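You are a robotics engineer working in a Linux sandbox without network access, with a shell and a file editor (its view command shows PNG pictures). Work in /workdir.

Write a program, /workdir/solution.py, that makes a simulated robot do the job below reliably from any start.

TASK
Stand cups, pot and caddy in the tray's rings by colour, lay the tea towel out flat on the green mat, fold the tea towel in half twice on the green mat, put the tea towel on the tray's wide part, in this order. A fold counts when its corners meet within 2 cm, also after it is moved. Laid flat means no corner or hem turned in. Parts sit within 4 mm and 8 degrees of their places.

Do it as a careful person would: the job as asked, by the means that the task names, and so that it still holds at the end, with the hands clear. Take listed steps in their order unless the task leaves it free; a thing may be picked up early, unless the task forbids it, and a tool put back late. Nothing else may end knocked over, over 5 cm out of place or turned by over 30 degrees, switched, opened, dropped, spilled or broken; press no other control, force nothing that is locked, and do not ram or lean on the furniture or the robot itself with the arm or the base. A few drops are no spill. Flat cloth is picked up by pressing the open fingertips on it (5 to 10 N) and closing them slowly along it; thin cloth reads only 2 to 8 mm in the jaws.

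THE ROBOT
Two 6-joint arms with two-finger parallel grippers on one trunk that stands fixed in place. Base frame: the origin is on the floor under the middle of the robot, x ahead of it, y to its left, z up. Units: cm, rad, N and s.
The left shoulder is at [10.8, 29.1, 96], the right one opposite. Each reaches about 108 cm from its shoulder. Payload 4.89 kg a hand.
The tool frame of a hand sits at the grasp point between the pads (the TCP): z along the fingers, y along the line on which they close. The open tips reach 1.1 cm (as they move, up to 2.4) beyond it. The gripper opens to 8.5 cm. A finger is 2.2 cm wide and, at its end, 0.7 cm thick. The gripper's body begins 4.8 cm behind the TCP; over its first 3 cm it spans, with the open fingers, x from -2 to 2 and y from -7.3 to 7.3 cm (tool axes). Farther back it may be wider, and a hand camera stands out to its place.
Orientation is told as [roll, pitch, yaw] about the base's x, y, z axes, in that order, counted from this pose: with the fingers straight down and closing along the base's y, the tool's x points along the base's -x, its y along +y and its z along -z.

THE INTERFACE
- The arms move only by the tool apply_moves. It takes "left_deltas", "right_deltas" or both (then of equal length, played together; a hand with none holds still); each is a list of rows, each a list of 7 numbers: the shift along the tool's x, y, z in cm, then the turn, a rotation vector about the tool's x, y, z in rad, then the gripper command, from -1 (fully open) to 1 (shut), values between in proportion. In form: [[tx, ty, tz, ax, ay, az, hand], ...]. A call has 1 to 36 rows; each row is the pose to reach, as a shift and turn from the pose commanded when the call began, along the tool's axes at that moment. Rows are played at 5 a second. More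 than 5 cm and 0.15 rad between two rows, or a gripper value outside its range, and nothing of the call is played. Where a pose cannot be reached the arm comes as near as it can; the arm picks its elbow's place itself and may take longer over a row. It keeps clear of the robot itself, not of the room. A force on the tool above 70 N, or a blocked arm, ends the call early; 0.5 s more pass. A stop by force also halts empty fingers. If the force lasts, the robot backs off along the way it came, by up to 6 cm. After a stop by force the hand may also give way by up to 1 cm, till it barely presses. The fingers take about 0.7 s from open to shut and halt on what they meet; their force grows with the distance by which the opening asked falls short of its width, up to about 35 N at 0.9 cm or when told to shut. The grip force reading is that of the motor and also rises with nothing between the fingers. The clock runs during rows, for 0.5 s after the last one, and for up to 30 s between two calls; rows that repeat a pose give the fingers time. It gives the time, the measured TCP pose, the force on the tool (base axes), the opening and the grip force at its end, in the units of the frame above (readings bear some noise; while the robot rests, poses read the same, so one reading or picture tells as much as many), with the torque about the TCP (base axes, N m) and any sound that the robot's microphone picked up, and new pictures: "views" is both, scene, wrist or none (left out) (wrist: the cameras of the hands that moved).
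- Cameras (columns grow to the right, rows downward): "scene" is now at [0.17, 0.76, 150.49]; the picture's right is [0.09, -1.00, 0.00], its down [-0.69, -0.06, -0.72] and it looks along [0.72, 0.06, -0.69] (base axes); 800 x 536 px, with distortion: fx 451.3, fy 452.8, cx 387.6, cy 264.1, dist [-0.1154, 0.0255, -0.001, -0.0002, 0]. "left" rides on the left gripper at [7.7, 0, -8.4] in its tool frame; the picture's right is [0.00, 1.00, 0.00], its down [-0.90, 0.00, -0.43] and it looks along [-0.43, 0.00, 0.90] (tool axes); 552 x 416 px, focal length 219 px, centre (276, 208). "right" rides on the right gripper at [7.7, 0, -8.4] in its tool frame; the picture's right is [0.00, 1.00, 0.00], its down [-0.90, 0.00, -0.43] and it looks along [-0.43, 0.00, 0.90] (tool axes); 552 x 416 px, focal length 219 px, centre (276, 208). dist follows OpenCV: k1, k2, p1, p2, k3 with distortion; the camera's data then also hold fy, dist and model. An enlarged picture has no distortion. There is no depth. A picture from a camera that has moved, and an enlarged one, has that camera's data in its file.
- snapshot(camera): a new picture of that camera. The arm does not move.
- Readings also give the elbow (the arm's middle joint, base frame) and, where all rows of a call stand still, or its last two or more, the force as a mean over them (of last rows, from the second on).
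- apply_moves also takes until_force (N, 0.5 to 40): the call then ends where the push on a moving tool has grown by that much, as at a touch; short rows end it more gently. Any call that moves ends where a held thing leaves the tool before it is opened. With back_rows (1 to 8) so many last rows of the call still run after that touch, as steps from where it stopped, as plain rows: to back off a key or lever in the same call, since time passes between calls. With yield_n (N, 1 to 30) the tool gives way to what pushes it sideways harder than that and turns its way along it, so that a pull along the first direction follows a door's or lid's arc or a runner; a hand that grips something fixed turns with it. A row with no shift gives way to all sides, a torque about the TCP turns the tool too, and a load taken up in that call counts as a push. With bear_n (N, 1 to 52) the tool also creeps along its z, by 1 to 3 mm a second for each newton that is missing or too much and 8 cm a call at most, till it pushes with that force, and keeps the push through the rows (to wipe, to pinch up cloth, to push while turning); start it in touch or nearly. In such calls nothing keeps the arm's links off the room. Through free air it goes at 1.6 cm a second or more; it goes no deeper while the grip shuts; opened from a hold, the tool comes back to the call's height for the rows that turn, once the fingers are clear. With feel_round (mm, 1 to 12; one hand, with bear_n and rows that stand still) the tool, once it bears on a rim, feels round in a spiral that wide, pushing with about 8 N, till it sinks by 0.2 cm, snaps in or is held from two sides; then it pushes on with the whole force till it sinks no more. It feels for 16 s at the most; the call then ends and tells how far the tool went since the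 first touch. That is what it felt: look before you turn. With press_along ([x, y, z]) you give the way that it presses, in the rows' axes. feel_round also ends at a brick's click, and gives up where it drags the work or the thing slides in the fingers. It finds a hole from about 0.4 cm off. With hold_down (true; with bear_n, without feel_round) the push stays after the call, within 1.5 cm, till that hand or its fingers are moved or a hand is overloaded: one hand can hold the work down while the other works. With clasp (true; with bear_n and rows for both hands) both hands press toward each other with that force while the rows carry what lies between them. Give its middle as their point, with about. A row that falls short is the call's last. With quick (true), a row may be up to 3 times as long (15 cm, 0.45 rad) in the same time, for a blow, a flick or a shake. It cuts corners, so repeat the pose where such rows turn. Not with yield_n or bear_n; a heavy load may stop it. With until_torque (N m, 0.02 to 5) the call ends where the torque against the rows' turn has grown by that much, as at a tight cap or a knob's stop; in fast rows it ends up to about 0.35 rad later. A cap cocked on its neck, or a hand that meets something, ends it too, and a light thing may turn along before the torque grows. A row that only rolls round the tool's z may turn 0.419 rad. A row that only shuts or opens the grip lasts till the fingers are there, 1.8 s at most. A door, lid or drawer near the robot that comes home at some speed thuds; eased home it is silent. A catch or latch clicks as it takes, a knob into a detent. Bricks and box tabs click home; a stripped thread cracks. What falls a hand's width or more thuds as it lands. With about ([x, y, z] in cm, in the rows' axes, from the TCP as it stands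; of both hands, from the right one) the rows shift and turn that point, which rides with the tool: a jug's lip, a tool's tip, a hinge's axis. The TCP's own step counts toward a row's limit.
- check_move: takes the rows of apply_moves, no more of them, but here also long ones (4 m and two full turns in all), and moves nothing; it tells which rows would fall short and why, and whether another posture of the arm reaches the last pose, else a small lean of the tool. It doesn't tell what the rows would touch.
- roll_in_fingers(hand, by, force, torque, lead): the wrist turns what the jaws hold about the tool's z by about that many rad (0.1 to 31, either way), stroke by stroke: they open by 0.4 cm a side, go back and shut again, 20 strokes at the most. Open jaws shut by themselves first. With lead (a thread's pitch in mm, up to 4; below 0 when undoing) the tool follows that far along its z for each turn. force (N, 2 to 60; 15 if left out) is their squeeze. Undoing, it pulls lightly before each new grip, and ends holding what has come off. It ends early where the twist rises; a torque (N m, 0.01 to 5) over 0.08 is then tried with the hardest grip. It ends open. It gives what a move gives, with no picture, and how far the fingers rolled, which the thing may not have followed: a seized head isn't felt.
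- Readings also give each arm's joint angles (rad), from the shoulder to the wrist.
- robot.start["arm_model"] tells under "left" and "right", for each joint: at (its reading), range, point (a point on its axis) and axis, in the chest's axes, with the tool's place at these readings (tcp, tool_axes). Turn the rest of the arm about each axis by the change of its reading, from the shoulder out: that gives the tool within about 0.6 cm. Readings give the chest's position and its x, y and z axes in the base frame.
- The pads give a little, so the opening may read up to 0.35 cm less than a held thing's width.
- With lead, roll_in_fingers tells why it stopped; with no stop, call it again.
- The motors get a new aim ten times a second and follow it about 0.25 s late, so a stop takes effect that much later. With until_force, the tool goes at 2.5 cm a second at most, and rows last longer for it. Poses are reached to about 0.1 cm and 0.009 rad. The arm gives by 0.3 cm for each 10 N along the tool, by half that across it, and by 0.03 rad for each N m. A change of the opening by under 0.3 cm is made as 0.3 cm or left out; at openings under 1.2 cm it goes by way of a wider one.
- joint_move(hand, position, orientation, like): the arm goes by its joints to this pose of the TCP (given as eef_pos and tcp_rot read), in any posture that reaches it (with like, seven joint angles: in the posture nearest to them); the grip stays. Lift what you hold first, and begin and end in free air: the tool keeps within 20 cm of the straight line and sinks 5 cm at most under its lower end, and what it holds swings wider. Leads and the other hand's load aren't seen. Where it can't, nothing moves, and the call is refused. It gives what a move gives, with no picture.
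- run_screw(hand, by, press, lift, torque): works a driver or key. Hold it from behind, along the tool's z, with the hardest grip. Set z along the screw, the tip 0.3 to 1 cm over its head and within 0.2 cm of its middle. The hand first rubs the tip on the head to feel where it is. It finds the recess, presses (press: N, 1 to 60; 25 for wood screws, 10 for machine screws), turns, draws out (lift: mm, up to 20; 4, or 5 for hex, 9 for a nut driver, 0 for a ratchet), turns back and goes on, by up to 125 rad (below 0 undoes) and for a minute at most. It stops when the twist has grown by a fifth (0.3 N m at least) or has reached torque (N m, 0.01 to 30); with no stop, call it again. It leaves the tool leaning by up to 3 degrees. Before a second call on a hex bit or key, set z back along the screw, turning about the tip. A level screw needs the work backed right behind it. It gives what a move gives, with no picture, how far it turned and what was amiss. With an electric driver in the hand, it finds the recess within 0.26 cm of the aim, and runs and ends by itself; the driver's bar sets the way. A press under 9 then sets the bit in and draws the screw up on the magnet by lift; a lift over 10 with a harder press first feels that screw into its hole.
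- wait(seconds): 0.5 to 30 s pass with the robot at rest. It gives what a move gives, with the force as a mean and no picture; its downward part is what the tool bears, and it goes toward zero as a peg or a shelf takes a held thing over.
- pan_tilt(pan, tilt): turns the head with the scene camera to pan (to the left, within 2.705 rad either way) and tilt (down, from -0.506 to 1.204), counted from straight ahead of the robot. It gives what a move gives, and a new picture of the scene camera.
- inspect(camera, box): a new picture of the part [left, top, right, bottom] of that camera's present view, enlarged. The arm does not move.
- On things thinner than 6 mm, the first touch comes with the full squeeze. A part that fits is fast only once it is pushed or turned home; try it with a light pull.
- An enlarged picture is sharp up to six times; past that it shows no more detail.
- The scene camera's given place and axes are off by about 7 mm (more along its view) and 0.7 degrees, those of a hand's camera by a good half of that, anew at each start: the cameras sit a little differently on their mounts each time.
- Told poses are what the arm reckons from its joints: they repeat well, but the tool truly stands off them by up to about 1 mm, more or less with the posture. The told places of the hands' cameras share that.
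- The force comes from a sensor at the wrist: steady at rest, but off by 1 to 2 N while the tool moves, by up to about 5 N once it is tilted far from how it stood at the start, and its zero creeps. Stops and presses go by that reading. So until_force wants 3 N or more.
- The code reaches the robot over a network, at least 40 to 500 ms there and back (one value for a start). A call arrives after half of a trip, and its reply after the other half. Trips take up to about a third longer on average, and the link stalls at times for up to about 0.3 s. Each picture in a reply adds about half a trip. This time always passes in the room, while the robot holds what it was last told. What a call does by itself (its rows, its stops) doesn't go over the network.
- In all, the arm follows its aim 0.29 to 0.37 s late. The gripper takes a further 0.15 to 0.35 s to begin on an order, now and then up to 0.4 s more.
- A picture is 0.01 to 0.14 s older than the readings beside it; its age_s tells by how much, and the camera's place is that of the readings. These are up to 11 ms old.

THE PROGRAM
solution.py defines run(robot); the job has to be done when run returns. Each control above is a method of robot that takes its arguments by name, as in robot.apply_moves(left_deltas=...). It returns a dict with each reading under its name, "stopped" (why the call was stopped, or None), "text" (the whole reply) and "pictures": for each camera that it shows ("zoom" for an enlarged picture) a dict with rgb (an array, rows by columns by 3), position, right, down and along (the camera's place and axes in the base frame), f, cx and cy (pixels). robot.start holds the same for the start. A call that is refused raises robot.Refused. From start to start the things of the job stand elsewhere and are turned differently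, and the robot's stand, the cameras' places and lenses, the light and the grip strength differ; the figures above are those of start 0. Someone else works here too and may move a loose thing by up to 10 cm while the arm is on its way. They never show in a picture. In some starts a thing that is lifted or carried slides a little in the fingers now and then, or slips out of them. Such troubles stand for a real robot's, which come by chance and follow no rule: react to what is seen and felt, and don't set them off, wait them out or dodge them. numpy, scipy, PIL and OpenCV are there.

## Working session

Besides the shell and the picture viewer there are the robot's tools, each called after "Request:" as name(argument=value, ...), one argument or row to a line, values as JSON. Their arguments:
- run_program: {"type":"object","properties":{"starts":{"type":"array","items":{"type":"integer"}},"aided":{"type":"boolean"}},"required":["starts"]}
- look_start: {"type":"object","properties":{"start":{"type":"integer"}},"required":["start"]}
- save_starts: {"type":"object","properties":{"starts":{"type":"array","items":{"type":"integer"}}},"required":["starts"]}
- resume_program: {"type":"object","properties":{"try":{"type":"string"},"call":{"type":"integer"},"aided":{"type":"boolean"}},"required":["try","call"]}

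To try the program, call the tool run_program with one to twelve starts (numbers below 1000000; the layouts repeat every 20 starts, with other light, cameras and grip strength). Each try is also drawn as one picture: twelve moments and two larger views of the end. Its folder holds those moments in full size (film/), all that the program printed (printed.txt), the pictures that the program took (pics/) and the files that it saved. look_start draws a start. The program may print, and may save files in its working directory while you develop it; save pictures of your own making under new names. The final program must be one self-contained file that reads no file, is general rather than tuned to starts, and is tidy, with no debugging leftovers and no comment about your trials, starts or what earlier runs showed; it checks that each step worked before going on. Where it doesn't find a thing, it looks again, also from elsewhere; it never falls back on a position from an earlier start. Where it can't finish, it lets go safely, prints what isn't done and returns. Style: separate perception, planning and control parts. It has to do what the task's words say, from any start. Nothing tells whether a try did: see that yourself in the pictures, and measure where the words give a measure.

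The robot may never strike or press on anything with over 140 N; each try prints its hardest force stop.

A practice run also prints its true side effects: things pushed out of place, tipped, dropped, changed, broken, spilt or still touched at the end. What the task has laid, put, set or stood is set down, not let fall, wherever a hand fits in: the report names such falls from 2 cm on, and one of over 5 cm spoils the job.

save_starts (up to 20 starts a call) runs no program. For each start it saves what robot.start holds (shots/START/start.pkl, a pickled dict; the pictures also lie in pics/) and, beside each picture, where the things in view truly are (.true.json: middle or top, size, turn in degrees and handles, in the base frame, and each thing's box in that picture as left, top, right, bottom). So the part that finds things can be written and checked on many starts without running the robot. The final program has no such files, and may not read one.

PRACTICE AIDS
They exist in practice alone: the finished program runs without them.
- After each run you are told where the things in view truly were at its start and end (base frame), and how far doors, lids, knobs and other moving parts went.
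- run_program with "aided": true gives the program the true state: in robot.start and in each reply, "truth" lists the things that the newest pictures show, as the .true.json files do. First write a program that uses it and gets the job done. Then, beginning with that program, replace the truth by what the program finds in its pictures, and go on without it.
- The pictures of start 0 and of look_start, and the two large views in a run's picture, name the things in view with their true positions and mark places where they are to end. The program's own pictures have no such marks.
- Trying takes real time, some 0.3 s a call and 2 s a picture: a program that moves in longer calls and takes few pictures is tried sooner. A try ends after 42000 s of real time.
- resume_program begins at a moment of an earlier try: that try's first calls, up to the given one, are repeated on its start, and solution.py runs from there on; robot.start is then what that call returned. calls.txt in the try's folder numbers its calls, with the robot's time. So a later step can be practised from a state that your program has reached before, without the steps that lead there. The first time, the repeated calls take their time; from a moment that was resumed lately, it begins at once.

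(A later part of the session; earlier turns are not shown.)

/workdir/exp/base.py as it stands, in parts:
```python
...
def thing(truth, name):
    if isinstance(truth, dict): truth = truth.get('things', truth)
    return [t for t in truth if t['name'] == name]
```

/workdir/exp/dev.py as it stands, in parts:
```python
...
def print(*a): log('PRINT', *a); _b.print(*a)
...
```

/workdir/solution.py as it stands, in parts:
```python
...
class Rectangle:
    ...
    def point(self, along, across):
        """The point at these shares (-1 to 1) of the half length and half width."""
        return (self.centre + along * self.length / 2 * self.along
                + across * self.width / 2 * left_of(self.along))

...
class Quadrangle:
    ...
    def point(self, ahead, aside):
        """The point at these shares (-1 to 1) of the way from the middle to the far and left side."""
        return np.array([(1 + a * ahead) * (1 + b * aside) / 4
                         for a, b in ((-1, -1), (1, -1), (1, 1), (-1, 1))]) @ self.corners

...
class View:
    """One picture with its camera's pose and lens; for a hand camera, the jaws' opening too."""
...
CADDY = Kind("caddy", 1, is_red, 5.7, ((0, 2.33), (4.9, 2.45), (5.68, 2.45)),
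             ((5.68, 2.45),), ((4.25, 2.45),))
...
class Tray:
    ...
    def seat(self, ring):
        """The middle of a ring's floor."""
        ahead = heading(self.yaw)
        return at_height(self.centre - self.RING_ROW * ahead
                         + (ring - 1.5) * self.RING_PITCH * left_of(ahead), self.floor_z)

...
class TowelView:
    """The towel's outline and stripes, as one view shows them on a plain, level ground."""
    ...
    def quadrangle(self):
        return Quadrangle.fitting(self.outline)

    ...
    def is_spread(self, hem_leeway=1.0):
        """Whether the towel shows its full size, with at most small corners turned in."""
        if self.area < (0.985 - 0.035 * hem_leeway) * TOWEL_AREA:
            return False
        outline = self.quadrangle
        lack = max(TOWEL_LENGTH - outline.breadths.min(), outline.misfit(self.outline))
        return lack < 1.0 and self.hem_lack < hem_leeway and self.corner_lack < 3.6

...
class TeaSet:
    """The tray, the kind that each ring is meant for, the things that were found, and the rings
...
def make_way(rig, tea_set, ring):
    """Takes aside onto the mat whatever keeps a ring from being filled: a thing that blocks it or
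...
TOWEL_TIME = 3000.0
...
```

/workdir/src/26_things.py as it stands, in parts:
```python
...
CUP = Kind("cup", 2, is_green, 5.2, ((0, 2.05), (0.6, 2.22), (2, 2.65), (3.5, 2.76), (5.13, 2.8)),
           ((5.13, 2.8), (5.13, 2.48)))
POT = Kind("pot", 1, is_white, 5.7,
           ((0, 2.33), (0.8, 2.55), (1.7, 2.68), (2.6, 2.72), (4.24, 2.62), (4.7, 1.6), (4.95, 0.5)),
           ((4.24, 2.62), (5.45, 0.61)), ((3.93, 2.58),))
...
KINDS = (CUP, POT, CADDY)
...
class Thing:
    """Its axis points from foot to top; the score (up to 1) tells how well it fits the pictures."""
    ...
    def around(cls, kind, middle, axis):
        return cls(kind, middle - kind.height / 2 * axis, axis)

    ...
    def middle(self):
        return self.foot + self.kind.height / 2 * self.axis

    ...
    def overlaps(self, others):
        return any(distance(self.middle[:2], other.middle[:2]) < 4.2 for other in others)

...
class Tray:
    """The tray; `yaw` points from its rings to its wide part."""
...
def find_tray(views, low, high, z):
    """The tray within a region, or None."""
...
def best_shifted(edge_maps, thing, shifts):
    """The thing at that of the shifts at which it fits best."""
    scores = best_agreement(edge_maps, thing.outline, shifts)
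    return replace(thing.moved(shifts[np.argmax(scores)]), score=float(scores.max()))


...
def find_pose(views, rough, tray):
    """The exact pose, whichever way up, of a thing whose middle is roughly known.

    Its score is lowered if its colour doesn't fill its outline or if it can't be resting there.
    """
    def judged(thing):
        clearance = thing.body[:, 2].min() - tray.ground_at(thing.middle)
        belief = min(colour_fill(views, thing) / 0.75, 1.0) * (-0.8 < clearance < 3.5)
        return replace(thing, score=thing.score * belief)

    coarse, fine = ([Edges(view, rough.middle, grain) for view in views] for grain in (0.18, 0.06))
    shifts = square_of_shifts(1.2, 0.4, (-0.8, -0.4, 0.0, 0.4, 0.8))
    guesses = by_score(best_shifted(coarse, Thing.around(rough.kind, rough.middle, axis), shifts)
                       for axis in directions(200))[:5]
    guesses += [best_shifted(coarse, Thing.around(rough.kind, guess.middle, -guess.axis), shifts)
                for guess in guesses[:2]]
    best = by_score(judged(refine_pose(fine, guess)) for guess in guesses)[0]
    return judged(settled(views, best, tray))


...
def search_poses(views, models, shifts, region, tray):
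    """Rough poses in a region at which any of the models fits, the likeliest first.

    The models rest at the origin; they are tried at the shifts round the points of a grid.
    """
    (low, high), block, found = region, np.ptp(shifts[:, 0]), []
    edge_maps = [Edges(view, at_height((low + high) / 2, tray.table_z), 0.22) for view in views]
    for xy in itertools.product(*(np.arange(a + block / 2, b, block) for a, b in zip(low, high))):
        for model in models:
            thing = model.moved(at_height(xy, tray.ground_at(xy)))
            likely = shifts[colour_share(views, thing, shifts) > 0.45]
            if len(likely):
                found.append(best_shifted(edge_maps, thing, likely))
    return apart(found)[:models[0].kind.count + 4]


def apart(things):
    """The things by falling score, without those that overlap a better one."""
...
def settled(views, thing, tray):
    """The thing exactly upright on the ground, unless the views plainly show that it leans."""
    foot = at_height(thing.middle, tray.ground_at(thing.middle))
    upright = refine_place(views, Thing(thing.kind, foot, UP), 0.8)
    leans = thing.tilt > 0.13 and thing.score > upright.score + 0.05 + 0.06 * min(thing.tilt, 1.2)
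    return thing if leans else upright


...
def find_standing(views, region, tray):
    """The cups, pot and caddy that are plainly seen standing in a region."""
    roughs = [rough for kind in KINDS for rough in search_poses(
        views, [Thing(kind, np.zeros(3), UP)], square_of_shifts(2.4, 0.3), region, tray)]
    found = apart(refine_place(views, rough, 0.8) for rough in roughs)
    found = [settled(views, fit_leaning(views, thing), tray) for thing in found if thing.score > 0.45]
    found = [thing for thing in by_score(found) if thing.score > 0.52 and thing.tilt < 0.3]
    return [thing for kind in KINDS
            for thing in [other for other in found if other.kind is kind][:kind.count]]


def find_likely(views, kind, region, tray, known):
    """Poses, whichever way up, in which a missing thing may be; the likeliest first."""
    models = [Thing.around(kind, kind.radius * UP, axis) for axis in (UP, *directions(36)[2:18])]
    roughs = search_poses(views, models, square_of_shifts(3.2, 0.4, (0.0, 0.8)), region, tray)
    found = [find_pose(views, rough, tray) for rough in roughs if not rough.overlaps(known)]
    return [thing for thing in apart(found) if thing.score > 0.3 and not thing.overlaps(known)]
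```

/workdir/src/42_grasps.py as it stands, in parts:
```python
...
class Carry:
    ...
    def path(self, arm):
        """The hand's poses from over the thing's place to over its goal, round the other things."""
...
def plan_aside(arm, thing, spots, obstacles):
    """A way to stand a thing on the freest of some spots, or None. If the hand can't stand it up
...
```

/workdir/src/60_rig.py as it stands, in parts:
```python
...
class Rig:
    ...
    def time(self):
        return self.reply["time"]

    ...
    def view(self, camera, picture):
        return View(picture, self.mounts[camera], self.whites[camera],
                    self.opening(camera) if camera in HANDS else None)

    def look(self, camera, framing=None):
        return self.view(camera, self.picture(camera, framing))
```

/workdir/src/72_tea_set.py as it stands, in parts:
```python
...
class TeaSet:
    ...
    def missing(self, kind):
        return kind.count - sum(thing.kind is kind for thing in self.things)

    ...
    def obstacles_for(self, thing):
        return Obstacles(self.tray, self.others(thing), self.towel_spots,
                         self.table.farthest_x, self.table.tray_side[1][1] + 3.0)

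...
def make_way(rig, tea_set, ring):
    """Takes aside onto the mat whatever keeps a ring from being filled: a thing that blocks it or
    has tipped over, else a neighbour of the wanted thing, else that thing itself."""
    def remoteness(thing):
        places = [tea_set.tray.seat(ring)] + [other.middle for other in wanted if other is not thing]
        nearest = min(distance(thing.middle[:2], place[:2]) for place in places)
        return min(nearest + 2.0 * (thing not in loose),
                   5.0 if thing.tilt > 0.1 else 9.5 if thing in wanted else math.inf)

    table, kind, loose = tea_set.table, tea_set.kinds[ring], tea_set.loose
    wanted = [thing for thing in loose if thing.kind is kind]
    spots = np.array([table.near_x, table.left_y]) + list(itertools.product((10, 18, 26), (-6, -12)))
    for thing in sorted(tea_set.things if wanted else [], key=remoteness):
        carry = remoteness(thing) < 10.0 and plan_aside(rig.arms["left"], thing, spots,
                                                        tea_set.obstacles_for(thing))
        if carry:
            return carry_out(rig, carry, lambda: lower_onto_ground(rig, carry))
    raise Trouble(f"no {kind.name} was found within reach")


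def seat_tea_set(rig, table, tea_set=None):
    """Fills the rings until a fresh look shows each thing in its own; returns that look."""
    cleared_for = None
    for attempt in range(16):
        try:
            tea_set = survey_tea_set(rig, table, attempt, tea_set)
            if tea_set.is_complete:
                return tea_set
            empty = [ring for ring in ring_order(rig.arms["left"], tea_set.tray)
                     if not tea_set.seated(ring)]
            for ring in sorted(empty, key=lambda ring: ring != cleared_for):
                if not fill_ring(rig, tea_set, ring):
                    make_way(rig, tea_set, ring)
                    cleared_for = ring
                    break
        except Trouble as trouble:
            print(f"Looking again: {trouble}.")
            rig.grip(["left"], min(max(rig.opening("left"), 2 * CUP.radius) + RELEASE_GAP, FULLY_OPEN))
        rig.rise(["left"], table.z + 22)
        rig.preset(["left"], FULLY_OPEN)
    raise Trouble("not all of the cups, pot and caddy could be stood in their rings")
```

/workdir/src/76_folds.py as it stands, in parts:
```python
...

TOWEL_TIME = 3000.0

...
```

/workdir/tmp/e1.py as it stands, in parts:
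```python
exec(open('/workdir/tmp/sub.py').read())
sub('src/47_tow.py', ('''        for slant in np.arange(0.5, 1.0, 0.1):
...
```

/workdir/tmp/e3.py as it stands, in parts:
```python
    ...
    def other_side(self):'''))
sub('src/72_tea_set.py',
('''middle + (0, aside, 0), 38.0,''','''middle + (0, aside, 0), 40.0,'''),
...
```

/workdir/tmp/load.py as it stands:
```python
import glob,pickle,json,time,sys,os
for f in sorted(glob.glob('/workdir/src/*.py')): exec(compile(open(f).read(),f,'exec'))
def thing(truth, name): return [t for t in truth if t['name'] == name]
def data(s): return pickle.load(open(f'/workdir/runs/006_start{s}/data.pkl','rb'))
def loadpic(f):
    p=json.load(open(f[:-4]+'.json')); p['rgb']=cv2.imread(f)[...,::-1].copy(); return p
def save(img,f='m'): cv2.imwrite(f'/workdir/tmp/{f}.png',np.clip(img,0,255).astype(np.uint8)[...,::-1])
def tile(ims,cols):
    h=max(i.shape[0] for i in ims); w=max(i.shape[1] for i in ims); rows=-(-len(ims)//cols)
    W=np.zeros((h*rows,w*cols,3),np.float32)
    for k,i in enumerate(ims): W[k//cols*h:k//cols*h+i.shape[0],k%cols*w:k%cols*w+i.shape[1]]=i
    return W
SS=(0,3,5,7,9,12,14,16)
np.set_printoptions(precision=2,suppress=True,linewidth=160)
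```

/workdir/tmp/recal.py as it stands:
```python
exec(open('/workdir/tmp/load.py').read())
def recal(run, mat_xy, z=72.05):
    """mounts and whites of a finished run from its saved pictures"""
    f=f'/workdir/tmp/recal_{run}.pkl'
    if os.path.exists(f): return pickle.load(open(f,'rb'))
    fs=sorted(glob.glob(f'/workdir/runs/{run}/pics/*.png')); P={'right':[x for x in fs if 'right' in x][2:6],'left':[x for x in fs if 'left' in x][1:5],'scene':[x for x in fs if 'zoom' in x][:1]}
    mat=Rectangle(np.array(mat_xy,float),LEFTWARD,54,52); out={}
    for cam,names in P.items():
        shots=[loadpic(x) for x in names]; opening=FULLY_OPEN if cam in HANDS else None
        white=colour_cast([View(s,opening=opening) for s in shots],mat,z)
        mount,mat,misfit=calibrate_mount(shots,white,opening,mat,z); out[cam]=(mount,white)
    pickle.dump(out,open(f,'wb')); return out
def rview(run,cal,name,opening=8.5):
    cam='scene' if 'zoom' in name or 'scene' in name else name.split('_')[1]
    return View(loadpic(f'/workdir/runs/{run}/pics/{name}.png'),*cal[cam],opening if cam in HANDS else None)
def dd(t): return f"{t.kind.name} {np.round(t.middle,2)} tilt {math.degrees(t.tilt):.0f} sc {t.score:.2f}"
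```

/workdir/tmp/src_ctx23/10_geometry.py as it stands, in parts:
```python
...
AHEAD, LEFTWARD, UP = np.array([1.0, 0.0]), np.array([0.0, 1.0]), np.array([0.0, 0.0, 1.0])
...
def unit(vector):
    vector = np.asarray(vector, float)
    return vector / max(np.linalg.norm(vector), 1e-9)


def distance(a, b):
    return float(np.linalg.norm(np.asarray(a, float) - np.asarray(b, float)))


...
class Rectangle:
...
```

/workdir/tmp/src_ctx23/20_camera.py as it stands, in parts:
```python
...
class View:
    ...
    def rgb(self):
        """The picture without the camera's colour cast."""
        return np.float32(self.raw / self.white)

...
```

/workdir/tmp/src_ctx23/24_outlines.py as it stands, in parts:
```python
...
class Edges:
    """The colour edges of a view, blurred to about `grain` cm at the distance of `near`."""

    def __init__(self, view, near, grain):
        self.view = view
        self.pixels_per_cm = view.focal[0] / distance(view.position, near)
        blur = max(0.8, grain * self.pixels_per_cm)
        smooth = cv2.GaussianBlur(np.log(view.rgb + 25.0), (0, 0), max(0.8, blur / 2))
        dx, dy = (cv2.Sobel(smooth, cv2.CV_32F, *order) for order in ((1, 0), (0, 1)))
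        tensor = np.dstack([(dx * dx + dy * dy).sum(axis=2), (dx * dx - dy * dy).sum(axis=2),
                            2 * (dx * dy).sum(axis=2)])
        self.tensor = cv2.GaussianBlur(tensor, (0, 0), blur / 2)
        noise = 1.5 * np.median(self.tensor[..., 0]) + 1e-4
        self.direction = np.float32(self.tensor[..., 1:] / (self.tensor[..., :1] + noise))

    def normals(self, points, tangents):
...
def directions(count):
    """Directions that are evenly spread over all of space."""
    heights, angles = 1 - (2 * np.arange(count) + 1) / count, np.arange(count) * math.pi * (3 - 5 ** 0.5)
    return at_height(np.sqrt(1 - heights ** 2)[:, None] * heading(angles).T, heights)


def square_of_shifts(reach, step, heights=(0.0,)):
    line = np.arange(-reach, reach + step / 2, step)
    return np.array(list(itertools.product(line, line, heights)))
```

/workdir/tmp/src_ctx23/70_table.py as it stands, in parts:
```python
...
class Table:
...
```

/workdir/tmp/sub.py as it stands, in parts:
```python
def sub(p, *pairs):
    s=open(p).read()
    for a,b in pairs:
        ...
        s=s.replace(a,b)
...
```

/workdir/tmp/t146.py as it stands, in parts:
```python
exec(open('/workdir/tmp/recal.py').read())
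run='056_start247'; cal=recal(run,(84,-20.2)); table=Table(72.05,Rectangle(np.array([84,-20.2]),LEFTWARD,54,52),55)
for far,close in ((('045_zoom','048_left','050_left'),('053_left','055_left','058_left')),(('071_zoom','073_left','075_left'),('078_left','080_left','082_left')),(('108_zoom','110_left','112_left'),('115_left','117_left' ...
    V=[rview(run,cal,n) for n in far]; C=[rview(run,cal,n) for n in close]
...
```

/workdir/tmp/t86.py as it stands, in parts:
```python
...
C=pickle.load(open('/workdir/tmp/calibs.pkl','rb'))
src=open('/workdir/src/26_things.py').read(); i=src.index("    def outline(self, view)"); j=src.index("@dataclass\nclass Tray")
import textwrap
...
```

```bash
cd /workdir; cat > tmp/t147.py <<'E'
exec(open('/workdir/tmp/recal.py').read())
run='056_start247'; cal=recal(run,(84,-20.2)); table=Table(72.05,Rectangle(np.array([84,-20.2]),LEFTWARD,54,52),55)
for far in (('071_zoom','073_left','075_left'),('108_zoom','110_left','112_left'),('132_zoom','135_left','137_left')):
    V=[rview(run,cal,n) for n in far]
    tray=find_tray(V,*table.tray_side,72.05)
    for nd,sl in ((36,slice(2,18)),(80,slice(4,40))):
        t0=time.time()
        kind=replace(CUP,count=10)
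        models = [Thing.around(kind, kind.radius * UP, axis) for axis in (UP, *directions(nd)[sl])]
        roughs = search_poses(V, models, square_of_shifts(3.2, 0.4, (0.0, 0.8)), table.things_side, tray)
        print(nd,round(time.time()-t0),[f'{r.middle[:2].round()} {r.score:.2f}' for r in roughs])
        for r in roughs:
            if distance(r.middle[:2],(70.2,17.7))<4: print('   ',dd(r),'->',dd(find_pose(V,r,tray)))
E
python3 tmp/t147.py; grep -n "things_side\|other_side\|tray_side" -A3 src/22_mat.py src/70_table.py | head -40
```

```text
36 10 ['[88. 11.] 0.70', '[ 61. -19.] 0.49', '[ 61. -10.] 0.45', '[84. 27.] 0.44', '[82.  7.] 0.41', '[83. 21.] 0.40', '[70. 18.] 0.39', '[61.  2.] 0.27', '[100.   4.] 0.27', '[75.  5.] 0.24', '[ 84. -19.] 0.23', '[103.  -5.] 0.23', '[84. 13.] 0.22', '[ 82. -11.] 0.22']
    cup [69.8  18.2  74.85] tilt 72 sc 0.39 -> cup [70.16 17.76 74.59] tilt 84 sc 0.71
80 22 ['[88. 11.] 0.70', '[84. 27.] 0.46', '[84. 19.] 0.46', '[103.  -7.] 0.44', '[83.  7.] 0.41', '[68. 17.] 0.40', '[103.   4.] 0.32', '[75.  6.] 0.30', '[ 61. -19.] 0.28', '[ 96. -19.] 0.28', '[ 61. -13.] 0.26', '[ 87. -17.] 0.26', '[96.  4.] 0.24', '[61. -9.] 0.24']
    cup [67.8  17.4  74.85] tilt 62 sc 0.40 -> cup [70.06 17.73 74.77] tilt 84 sc 0.69
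36 10 ['[85. 20.] 0.76', '[84. 26.] 0.43', '[83.  7.] 0.39', '[68. 18.] 0.36', '[105.  -9.] 0.27', '[56. -1.] 0.27', '[103.   3.] 0.25', '[75.  6.] 0.24', '[97.  4.] 0.22', '[101.  -6.] 0.21', '[90.  4.] 0.21', '[61.  3.] 0.21', '[105.  -5.] 0.20', '[ 88. -20.] 0.20']
    cup [68.2  18.2  74.85] tilt 54 sc 0.36 -> cup [69.33 17.65 74.82] tilt 51 sc 0.33
80 23 ['[85. 20.] 0.76', '[103.  -7.] 0.49', '[107. -10.] 0.49', '[84. 27.] 0.44', '[69. 17.] 0.39', '[105.   4.] 0.36', '[83.  7.] 0.35', '[90. -4.] 0.28', '[90.  4.] 0.28', '[103. -15.] 0.27', '[75.  6.] 0.27', '[96.  4.] 0.27', '[67.  4.] 0.24', '[101.   4.] 0.24']
    cup [69.   17.4  74.85] tilt 62 sc 0.39 -> cup [70.19 17.7  74.59] tilt 85 sc 0.69
36 9 ['[85. 20.] 0.72', '[83. 25.] 0.38', '[82.  7.] 0.36', '[70. 18.] 0.36', '[98.  4.] 0.27', '[75.  7.] 0.26', '[ 90. -14.] 0.25', '[103.   4.] 0.23', '[75.  3.] 0.22', '[104. -11.] 0.21', '[66.  3.] 0.20', '[59.  3.] 0.20', '[82. 18.] 0.20', '[87.  3.] 0.19']
    cup [69.8  18.2  74.85] tilt 72 sc 0.36 -> cup [70.16 17.74 74.61] tilt 84 sc 0.71
80 20 ['[85. 20.] 0.72', '[85. 27.] 0.45', '[69. 17.] 0.42', '[104.   4.] 0.39', '[82.  7.] 0.34', '[ 90. -13.] 0.34', '[97.  4.] 0.33', '[106.  -3.] 0.29', '[89. -7.] 0.27', '[90.  4.] 0.27', '[59.  4.] 0.27', '[75.  7.] 0.26', '[107. -14.] 0.25', '[107.  -9.] 0.24']
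    cup [69.4  17.4  74.85] tilt 62 sc 0.42 -> cup [70.17 17.74 74.61] tilt 84 sc 0.71
src/70_table.py:32:    def tray_side(self):
src/70_table.py-33-        """The corners of the region that holds the tray, the things and the heaped towel."""
src/70_table.py-34-        return self.mat.centre + (-32.0, 0.0), self.mat.centre + (32.0, 75.0)
src/70_table.py-35-
--
src/70_table.py:37:    def things_side(self):
src/70_table.py-38-        """The part of that region which is the table's own top."""
src/70_table.py-39-        return self.mat.centre + (-31.0, 0.0), self.mat.centre + (31.0, 68.0)
src/70_table.py-40-
--
src/70_table.py:42:    def other_side(self):
src/70_table.py-43-        return self.mat.centre + (-34.0, -50.0), self.mat.centre + (34.0, 0.0)
src/70_table.py-44-
src/70_table.py-45-    def clear_of_wall(self, low, high):
```

```bash
cd /workdir; python3 - <<'E'
exec(open('/workdir/tmp/sub.py').read())
sub('src/24_outlines.py',
('''    """The colour edges of a view, blurred to about `grain` cm at the distance of `near`."""

    def __init__(self, view, near, grain):''','''    """The colour edges of a view, blurred to about `grain` cm at the distance of `near`.

    With `faint`, the weak edges in the picture's bright parts count as well.
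    """

    def __init__(self, view, near, grain, faint=False):'''),
('''        noise = 1.5 * np.median(self.tensor[..., 0]) + 1e-4
        self.direction = np.float32(self.tensor[..., 1:] / (self.tensor[..., :1] + noise))
''','''        strength = self.tensor[..., :1]
        noise = 1.5 * np.median(strength)
        if faint:
            light = (cv2.GaussianBlur(view.rgb.mean(axis=2), (0, 0), 2)[..., None] + 25.0) ** 2
            noise = 0.5 * np.median(strength * light) / light
        self.direction = np.float32(self.tensor[..., 1:] / (strength + noise + 1e-4))
'''))
sub('src/26_things.py',
('''    Its score is lowered if its colour doesn't fill its outline or if it can't be resting there.
    """''','''    Its score is lowered if its colour doesn't fill its outline or if it can't be resting there.
    A thing that stands upright is believed on fainter edges, such as white has on white.
    """'''),
('''    return judged(settled(views, best, tray))
''','''    best = settled(views, best, tray)
    if best.tilt == 0:
        faint = [Edges(view, best.middle, 0.06, faint=True) for view in views]
        best.score = best_shifted(faint, best, square_of_shifts(0.1, 0.1)).score + 0.04
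    return judged(best)
'''),
("    return apart(found)[:models[0].kind.count + 4]","    return apart(found)"),
('''        views, [Thing(kind, np.zeros(3), UP)], square_of_shifts(2.4, 0.3), region, tray)]''',
 '''        views, [Thing(kind, np.zeros(3), UP)], square_of_shifts(2.4, 0.3), region, tray)[:kind.count + 4]]'''),
('''    found = [find_pose(views, rough, tray) for rough in roughs if not rough.overlaps(known)]
    return [thing for thing in apart(found) if thing.score > 0.3 and not thing.overlaps(known)]''',
'''    roughs = [rough for rough in roughs if not rough.overlaps(known)][:8]
    found = [find_pose(views, rough, tray) for rough in roughs]
    return [thing for thing in apart(found) if thing.score > 0.3 and not thing.overlaps(known)][:5]'''))
E
grep -n "class View" -A48 src/20_camera.py
cat > tmp/t148.py <<'E'
exec(open('/workdir/tmp/recal.py').read())
run='056_start246'; cal=recal(run,(84,-20.2)); table=Table(72.05,Rectangle(np.array([84,-20.2]),LEFTWARD,54,52),55)
fs=sorted((int(os.path.basename(f).split('_')[0]),os.path.basename(f)[:-4]) for f in glob.glob(f'runs/{run}/pics/*.png'))
names=[n for k,n in fs if k>=28]
groups=[]
for n in names:
    if 'zoom' in n: groups.append([n])
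    else: groups[-1].append(n)
tray=Tray(np.array([92.4,31.1]),math.radians(1),72.05)
for g in groups[int(sys.argv[1])::2][:5]:
    V=[rview(run,cal,n) for n in g[:3]]
    if V[1].position[1]<5 and V[2].position[1]<5: continue
    st=find_standing(V,table.things_side,tray)
    L=find_likely(V,POT,table.things_side,tray,st); print(g[0],len(st),'likely',[dd(t) for t in L],flush=True)
    C=[rview(run,cal,n) for n in g[3:]]
    for t in L:
        c=[v for v in C if distance(v.position,t.middle)<30 and unit(t.middle-v.position)@v.axes[:,2]>0.9][:3]
        if c: print('    close',len(c),dd(find_pose(V+c,t,tray)),flush=True)
E
(python3 tmp/t148.py 0 > tmp/o0.txt &  python3 tmp/t148.py 1 > tmp/o1.txt; wait); cat tmp/o0.txt tmp/o1.txt
```

```text
10:class View:
11-    """One picture with its camera's pose and lens; for a hand camera, the jaws' opening too."""
12-
13-    def __init__(self, picture, mount=np.zeros(6), white=np.ones(3), opening=None):
14-        told_axes = np.array([picture["right"], picture["down"], picture["along"]], float).T
15-        self.axes = told_axes @ turn(mount[3:])
16-        self.position = np.array(picture["position"], float) + told_axes @ mount[:3]
17-        self.focal = np.array([picture["f"], picture.get("fy", picture["f"])], float)
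18-        self.centre = np.array([picture["cx"], picture["cy"]], float) - 0.5
19-        self.distortion = np.array(picture.get("dist", np.zeros(5)), float)
20-        self.raw, self.white, self.opening = picture["rgb"], white, opening
21-
22-    @functools.cached_property
23-    def rgb(self):
24-        """The picture without the camera's colour cast."""
25-        return np.float32(self.raw / self.white)
26-
27-    def project(self, points):
28-        """Pixels of the points, and whether each is in the picture and clear of the hand."""
29-        local = (np.asarray(points, float) - self.position) @ self.axes
30-        flat = local[..., :2] / np.maximum(local[..., 2:], 1e-3)
31-        x, y = flat[..., 0], flat[..., 1]
32-        seen = (local[..., 2] > 0) & (x * x + y * y < 2.5)
33-        if self.opening is not None:
34-            seen &= ~self.behind_hand(x, y)
35-        if self.distortion.any():
36-            k1, k2, p1, p2, k3 = self.distortion
37-            r2 = np.minimum(x * x + y * y, 2.5)
38-            radial = 1 + r2 * (k1 + r2 * (k2 + r2 * k3))
39-            flat = np.stack([x * radial + 2 * p1 * x * y + p2 * (r2 + 2 * x * x),
40-                             y * radial + p1 * (r2 + 2 * y * y) + 2 * p2 * x * y], axis=-1)
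41-        pixels = flat * self.focal + self.centre
42-        seen &= ((pixels >= 0) & (pixels <= np.array(self.raw.shape[1::-1]) - 1)).all(axis=-1)
43-        return pixels, seen
44-
45-    def behind_hand(self, x, y):
46-        """Whether the hand that carries this camera hides these directions of view."""
47-        gap = 0.087 * self.opening / 2 - 0.05
48-        outer = gap + 0.2 + 1.2 * np.maximum(y - 0.12, 0) + 2.0 * np.maximum(y - 0.3, 0)
49-        return (y > 0.68) | ((y > 0.12) & (np.abs(x) > gap) & (np.abs(x) < outer))
50-
51-    def sample(self, image, points):
52-        """Values of an image of this view at the points, and which of them are seen."""
53-        pixels, seen = self.project(points)
54-        listed = np.float32(pixels).reshape(-1, 2)
55-        padded = np.resize(listed, (-(-len(listed) // 1024), 1024, 2))
56-        values = cv2.remap(image, padded, None, cv2.INTER_LINEAR)
57-        values = values.reshape(-1, *image.shape[2:])[:len(listed)]
58-        return values.reshape(seen.shape + image.shape[2:]), seen
028_zoom 3 likely ['pot [60.6  15.01 74.9 ] tilt 0 sc 0.56', 'pot [109.33  42.35  75.16] tilt 33 sc 0.34', 'pot [59.41 34.28 76.32] tilt 54 sc 0.34']
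    close 3 pot [60.59 14.94 74.9 ] tilt 0 sc 0.65
    close 3 pot [59.42 33.74 74.9 ] tilt 0 sc 0.23
110_zoom 3 likely ['pot [60.65 15.05 74.9 ] tilt 0 sc 0.48', 'pot [ 55.2  -15.19  74.32] tilt 91 sc 0.45', 'pot [58.24 33.49 75.91] tilt 126 sc 0.37', 'pot [106.34  40.63  74.64] tilt 149 sc 0.34', 'pot [73.22 37.85 75.29] tilt 40 sc 0.33']
    close 3 pot [57.4  34.44 76.23] tilt 55 sc 0.30
142_zoom 3 likely ['pot [60.63 15.01 74.9 ] tilt 0 sc 0.58', 'pot [58.47 33.34 75.78] tilt 124 sc 0.36']
    close 3 pot [60.61 14.96 74.9 ] tilt 0 sc 0.59
181_zoom 3 likely ['pot [60.68 14.98 74.9 ] tilt 0 sc 0.52', 'pot [ 52.17 -10.26  74.3 ] tilt 85 sc 0.41', 'pot [59.47 33.79 76.37] tilt 54 sc 0.38', 'pot [59.61 39.03 75.42] tilt 98 sc 0.37', 'pot [52.61 32.87 74.15] tilt 81 sc 0.33']
    close 3 pot [60.61 14.95 74.9 ] tilt 0 sc 0.53
202_zoom 3 likely ['pot [60.6  15.02 74.9 ] tilt 0 sc 0.55', 'pot [58.21 33.53 76.39] tilt 114 sc 0.36']
    close 3 pot [60.6  14.96 74.9 ] tilt 0 sc 0.59
    close 3 pot [59.42 33.64 74.9 ] tilt 0 sc 0.24
085_zoom 3 likely ['pot [60.62 15.01 74.9 ] tilt 0 sc 0.56', 'pot [59.75 39.75 75.75] tilt 39 sc 0.40', 'pot [109.3   40.47  75.42] tilt 36 sc 0.38', 'pot [59.36 29.49 76.07] tilt 116 sc 0.37']
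    close 3 pot [60.6  14.94 74.9 ] tilt 0 sc 0.64
    close 3 pot [59.21 40.51 74.96] tilt 89 sc 0.33
    close 1 pot [60.59 29.71 74.9 ] tilt 0 sc 0.26
157_zoom 3 likely ['pot [60.62 15.02 74.9 ] tilt 0 sc 0.53', 'pot [59.8  39.84 75.89] tilt 45 sc 0.42', 'pot [107.92  39.57  76.36] tilt 40 sc 0.38', 'pot [60.17 29.41 75.7 ] tilt 126 sc 0.34']
    close 3 pot [60.62 14.96 74.9 ] tilt 0 sc 0.57
    close 3 pot [59.63 39.09 75.3 ] tilt 102 sc 0.33
    close 1 pot [61.24 29.34 74.9 ] tilt 0 sc 0.25
225_zoom 3 likely ['pot [60.64 15.03 74.9 ] tilt 0 sc 0.46', 'pot [109.11  40.08  75.53] tilt 40 sc 0.40', 'pot [59.81 29.11 76.34] tilt 126 sc 0.33', 'pot [81.87 46.15 74.23] tilt 114 sc 0.33']
    close 3 pot [60.6  14.95 74.9 ] tilt 0 sc 0.52
```

```bash
cd /workdir; python3 - <<'E'
exec(open('/workdir/tmp/sub.py').read())
sub('src/26_things.py',
("    A thing that stands upright is believed on fainter edges, such as white has on white.","    An upright pot is believed on faint edges, since it is as white as the table."),
("    if best.tilt == 0:","    if best.kind is POT and best.tilt < 0.01:"),
('''    roughs = [rough for kind in KINDS for rough in search_poses(
        views, [Thing(kind, np.zeros(3), UP)], square_of_shifts(2.4, 0.3), region, tray)[:kind.count + 4]]''',
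'''    shifts = square_of_shifts(2.4, 0.3)
    roughs = [rough for kind in KINDS for rough in search_poses(
        views, [Thing(kind, np.zeros(3), UP)], shifts, region, tray)[:kind.count + 4]]'''))
sub('src/72_tea_set.py',
('''    table, kind, loose = tea_set.table, tea_set.kinds[ring], tea_set.loose
    wanted = [thing for thing in loose if thing.kind is kind]
    spots = np.array([table.near_x, table.left_y]) + list(itertools.product((10, 18, 26), (-6, -12)))
    for thing in sorted(tea_set.things if wanted else [], key=remoteness):
        carry = remoteness(thing) < 10.0 and plan_aside(rig.arms["left"], thing, spots,
                                                        tea_set.obstacles_for(thing))
        if carry:''','''    table, kind, loose, arm = tea_set.table, tea_set.kinds[ring], tea_set.loose, rig.arms["left"]
    spots = np.array([table.near_x, table.left_y]) + list(itertools.product((10, 18, 26), (-6, -12)))
    bare = replace(tea_set, things=[]).obstacles_for(None)
    wanted = [thing for thing in loose if thing.kind is kind and plan_aside(arm, thing, spots, bare)]
    for thing in sorted(tea_set.things if wanted else [], key=remoteness):
        carry = remoteness(thing) < 10.0 and plan_aside(arm, thing, spots, tea_set.obstacles_for(thing))
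        if carry:'''),
('''    """Fills the rings until a fresh look shows each thing in its own; returns that look."""
    cleared_for = None
''','''    """Fills the rings until a fresh look shows each thing in its own; returns that look.

    A ring whose thing stays missing is passed over, as moving the others may bring it to light.
    """
    def urgency(ring):
        return attempt > 5 and tea_set.missing(tea_set.kinds[ring]) > 0, ring != cleared_for

    cleared_for = None
'''),
("sorted(empty, key=lambda ring: ring != cleared_for)","sorted(empty, key=urgency)"))
E
cat > tmp/t149.py <<'E'
exec(open('/workdir/tmp/recal.py').read())
G=pickle.load(open('/workdir/tmp/potG.pkl','rb')); part=int(sys.argv[1])
for g in G[part::2]:
    cal=recal(g['run'],g['mat']); V=[rview(g['run'],cal,n) for n in g['far']]; C=[rview(g['run'],cal,n) for n in g['close']]
    tray=Tray(np.array(g['tray'][0]),math.radians(g['tray'][1]),72.05)
    t=find_pose(V+C,Thing.around(POT,g['target'],UP),tray)
    print('TRUE ' if g['true'] else 'false','up' if t.tilt<0.01 else 'tilted',f'{t.score:.2f}',g['run'][-3:],np.round(t.middle,0),flush=True)
E
(python3 tmp/t149.py 0 > tmp/o0.txt &  python3 tmp/t149.py 1 > tmp/o1.txt; wait); cat tmp/o0.txt tmp/o1.txt | sort | awk '{k=$1" "$2; a[k]=a[k]" "$3} END{for(k in a) print k":"a[k]}'; cat tmp/o0.txt tmp/o1.txt | grep false | sort -k3 -r | head -6
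```

```text
false up: 0.04 0.05 0.09 0.22 0.22 0.23 0.25 0.26 0.28 0.31 0.31 0.31 0.33 0.33 0.35 0.36 0.37 0.38 0.42 0.42 0.44
false tilted: 0.24 0.24 0.26 0.28 0.28 0.29 0.29 0.30 0.30 0.31 0.31 0.31 0.31 0.31 0.32 0.32 0.32 0.32 0.32 0.32 0.32 0.32 0.32 0.33 0.33 0.33 0.33 0.33 0.33 0.33 0.33 0.33 0.34 0.34 0.34 0.34 0.34 0.34 0.34 0.34 0.34 0.34 0.35 0.35 0.35 0.35 0.35 0.36 0.36 0.36 0.36 0.36 0.37 0.38 0.38 0.39 0.39
TRUE up: 0.52 0.53 0.53 0.57 0.57 0.57 0.58 0.58 0.59 0.59 0.59 0.60 0.60 0.61 0.61 0.61 0.61 0.62 0.62 0.62 0.62 0.63 0.64 0.64 0.65
false up 0.44 t93 [66. 41. 75.]
false up 0.42 t93 [66. 41. 75.]
false up 0.42 t93 [66. 41. 75.]
false tilted 0.39 t93 [110.  58.  74.]
false tilted 0.39 t93 [107.  58.  75.]
false tilted 0.38 t93 [97. 58. 75.]
```

```bash
cd /workdir; sed -i 's/square_of_shifts(0.1, 0.1)).score + 0.04/square_of_shifts(0.1, 0.1)).score + 0.03/' src/26_things.py; sed -i 's/^TOWEL_TIME = 3000.0/TOWEL_TIME = 4500.0/' src/76_folds.py; ./build.sh; cat build.sh; awk 'length>105' solution.py; python3 -m pyflakes solution.py 2>&1 | head; cat > tmp/t150.py <<'E'
exec(open('/workdir/tmp/recal.py').read())
run='056_start252'
cal=recal(run,(84,-15.2))
mat=Rectangle(np.array([84,-15.2]),LEFTWARD,54,52)
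for a in (243,384,643,1147):
    v=View(loadpic(f'runs/{run}/pics/{a}_zoom.png'),*cal['right'],8.5)
    t=TowelView(v,mat,72.05,is_green); print(a,t.is_spread(),t.has_blue_hem_near,t.top.grid[t.stripes].mean(axis=0)-t.quadrangle.point(0,0))
# make_way on made-up states
import types
start=pickle.load(open(sorted(glob.glob('shots/*/start.pkl'))[0],'rb'))
print(list(start)[:5])
E
python3 tmp/t150.py; cat tmp/t124.py | head -30; head -30 tmp/dry.py
```

```text
3166 solution.py
#!/bin/bash
# ./build.sh -> final solution.py ; ./build.sh dev [extra.py] -> with logging wrapper
cd /workdir
cat src/*.py > solution.py
if [ "$1" = dev ]; then
  sed '/^#EXTRA#/,$d' exp/dev.py >> solution.py
  shift; for f in "$@"; do cat "$f" >> solution.py; done
  sed '1,/^#EXTRA#/d' exp/dev.py >> solution.py
fi
python3 -m py_compile solution.py && wc -l solution.py; rm -rf __pycache__
python3.13: No module named pyflakes
243 True False [2.06 0.11]
384 True True [-1.89  0.01]
643 True False [1.93 0.12]
1147 True False [1.99 0.25]
['stopped', 'text', 'time', 'left_eef_pos', 'left_tcp_rot']
exec(open('/workdir/tmp/t121.py').read().split('for dx')[0])
import collections
rng=np.random.default_rng(int(sys.argv[1])); N=int(sys.argv[2]); sys.argv=sys.argv[:1]; out=collections.Counter()
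def layout(L):
    T={}
    for f in glob.glob(f'/workdir/shots/{L}/pics/*scene*.true.json'):
        for t in json.load(open(f))['things']: T.setdefault(t['name'],[]).append(t)
    mat=[t for n,t in T.items() if 'mat' in n][0][0]; tr=T['tea tray'][0]
    table=Table(72.03,Rectangle(np.array(mat['top'][:2]),LEFTWARD,54,52),mat['top'][0]-29); tray=Tray(np.array(tr['centre'][:2]),math.radians(tr['yaw']),72.03)
    things=[Thing(k,np.array([*t['centre'][:2],72.03]),UP) for k,n in ((CUP,'small tea cup'),(POT,'sugar pot'),(CADDY,'tea caddy')) for t in T.get(n,[])]
    return table,tray,things
for n in range(N):
    L=int(rng.integers(20)); table,tray,things=layout(L)
    if len(things)<4: continue
    th=things[rng.integers(4)]; ring=int(rng.integers(4)); seat=tray.seat(ring)
    for _ in range(200):
        xy=th.foot[:2]+rng.uniform(0.1,1.1)*(seat[:2]-th.foot[:2])+rng.normal(0,4,2)
        new=Thing.around(th.kind,at_height(xy,0.0),at_height(heading(rng.uniform(-math.pi,math.pi)),0.0)).lifted_to(tray.ground_at(xy))
        if tray.room_to_walls(new.body).min()>-0.5 and tray.room_to_walls(xy)>2 and all(distance(xy,o.foot[:2])>6 for o in things if o is not th) and xy[0]<table.mat.centre[0]+27: break
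    things[things.index(th)]=new; ts=TeaSet(table,tray,[CUP]*4,things,np.zeros((0,2))); ob=ts.obstacles_for(new)
    spots=np.array([table.near_x, table.left_y]) + list(itertools.product((10, 18, 26), (-6, -12)))
    t0=time.time(); seq=[]; cur=new
    for k in range(4):
        c=plan_aside(arm,cur,spots,ob)
        if c is None: seq.append('X'); break
        cur=c.goal
        if cur.tilt<0.1: seq.append('up'); break
        seq.append(round(wrap(angle_of(-cur.axis)-angle_of(arm.outward(cur.middle))),1))
    out[tuple(seq)]+=1
    if seq[-1]!='up' or len(seq)>2: print(L,th.kind.name,new.middle,'az',round(math.degrees(angle_of(new.axis))),seq,round(time.time()-t0),flush=True)
exec(open('/workdir/tmp/load.py').read())
Pose.from_readings=classmethod(lambda c,p,r,y: c.from_axes(p,Rotation.from_euler('xyz',r).as_matrix()@TOOL_DOWN,y))
def sill_room(P,rad):
    mx,my=table.mat.centre
    d=np.stack([np.maximum(mx+24.7-P[:,0],0),np.maximum(P[:,1]-my-60.5,0),np.maximum(np.abs(P[:,2]-97)-2.2,0)],1)
    return min((np.linalg.norm(d,axis=1)-rad).min(),(mx+30-P[:,0]-rad).min())
class Ref(Exception): pass
class Fake:
    Refused=Ref
    def __init__(s,start):
        s.start=start; s.r=dict(start); s.t=0; s.n=0; s.arms={h:Arm(start,h) for h in HANDS}
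        s.p={h:Pose.from_readings(start[h+'_eef_pos'],start[h+'_tcp_rot'],0) for h in HANDS}; s.maxlean=0; s.gap=99; s.unreach=0; s.low=99; s.room=99; s.sill=99
    def apply_moves(s,**kw):
        s.n+=1; tr={}
        for h in HANDS:
            rows=kw.get(h+'_deltas')
            if rows is None: continue
            assert 1<=len(rows)<=36, len(rows)
            b=s.p[h]; last=b; tr[h]=[]
            if kw.get('until_force')==3.0: rows=rows[:max(1,len(rows)//3)]
            for r in rows:
                pos=b.position+b.axes@r[:3]; ax=b.axes@turn(r[3:6]); assert -1<=r[6]<=1
                assert distance(pos,last.position)<5.0, ('step',distance(pos,last.position))
                assert Rotation.from_matrix(last.axes.T@ax).magnitude()<0.15, 'turn'
                last=Pose.from_readings(pos,Rotation.from_matrix(ax@TOOL_DOWN).as_euler('xyz'),last.yaw); tr[h].append(last)
                s.maxlean=max(s.maxlean,np.linalg.norm(last.lean)); s.unreach+=not s.arms[h].reaches(last,0.5)
                if not s.arms[h].reaches(last,0.5) and len(sys.argv)>1: print('unreach',h,last.position,last.yaw,last.lean,[f.name for f in traceback.extract_stack()[1:-3]])
                c,rad=hand_shape((1-r[6])/2*8.5); P=last.place_of(c); s.low=min(s.low,np.maximum(np.maximum(P[:,2]-72,69.9-P[:,2])-rad,table.edge_x-P[:,0]-rad).min()); s.room=min(s.room,OB.room_to_posts(OB.posts,P,rad)); s.sill=min(s.sill,sill_room(P,rad))
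            s.p[h]=last; n=len(rows)
            s.r[h+'_eef_pos']=list(last.position); s.r[h+'_tcp_rot']=list(Rotation.from_matrix(last.axes@TOOL_DOWN).as_euler('xyz'))
```

```bash
cd /workdir; timeout 500 python3 tmp/dry.py 2>&1 | tail -8; cp solution.py tmp/solution_v3.py
```

```text
Traceback (most recent call last):
  File "/workdir/tmp/dry.py", line 55, in <module>
    ts=TeaSet(tray,[CUP,CUP,POT,CADDY],[],np.zeros((0,2))); ts.things=[Thing(k,tray.seat(i)) for i,k in enumerate(ts.kinds)]
TypeError: TeaSet.__init__() missing 2 required positional arguments: 'towel_spots' and 'filled'
```

```bash
cd /workdir; cat > tmp/t151.py <<'E'
exec(open('/workdir/tmp/t121.py').read().split('for dx')[0])
import types,builtins,dis
table=Table(72.03,Rectangle(np.array([84,-20.2]),LEFTWARD,54,52),55); tray=Tray(np.array([92.4,31.1]),math.radians(181),72.03)
rig=types.SimpleNamespace(arms={'left':arm})
def carry_out(rig,carry,lower): print('  moves',carry.thing.kind.name,carry.thing.middle,'to',carry.goal.middle)
for name,pot in (('beside the tray',Thing(POT,np.array([70.,14,72.03]),UP)),('lying',Thing.around(POT,np.array([70.,30,74.7]),np.array([1.,0,0]))),('far off',Thing(POT,np.array([125.,60,72.03]),UP))):
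    ts=TeaSet(table,tray,[CUP,CUP,POT,CADDY],[Thing(CUP,tray.seat(0),UP),Thing(CUP,tray.seat(1),UP),pot],np.zeros((0,2)),frozenset({0,1}))
    t0=time.time(); print(name)
    try: make_way(rig,ts,2)
    except Trouble as e: print('  ',e)
    print('  ',round(time.time()-t0,1))
g={}; code=compile(open('solution.py').read(),'solution.py','exec'); exec(code,g)
def walk(c):
    for i in dis.get_instructions(c):
        if i.opname=='LOAD_GLOBAL' and i.argval not in g and not hasattr(builtins,i.argval): print('undefined',i.argval,c.co_name)
    for k in c.co_consts:
        if hasattr(k,'co_code'): walk(k)
walk(code); print('names ok')
E
python3 tmp/t151.py
```

```text
beside the tray
  moves cup [102.5   34.68  75.23] to [68.    0.8  74.63]
   0.5
lying
  moves pot [70.  30.  74.7] to [68.    0.8  74.88]
   0.1
far off
   no pot was found within reach
   6.9
names ok
```

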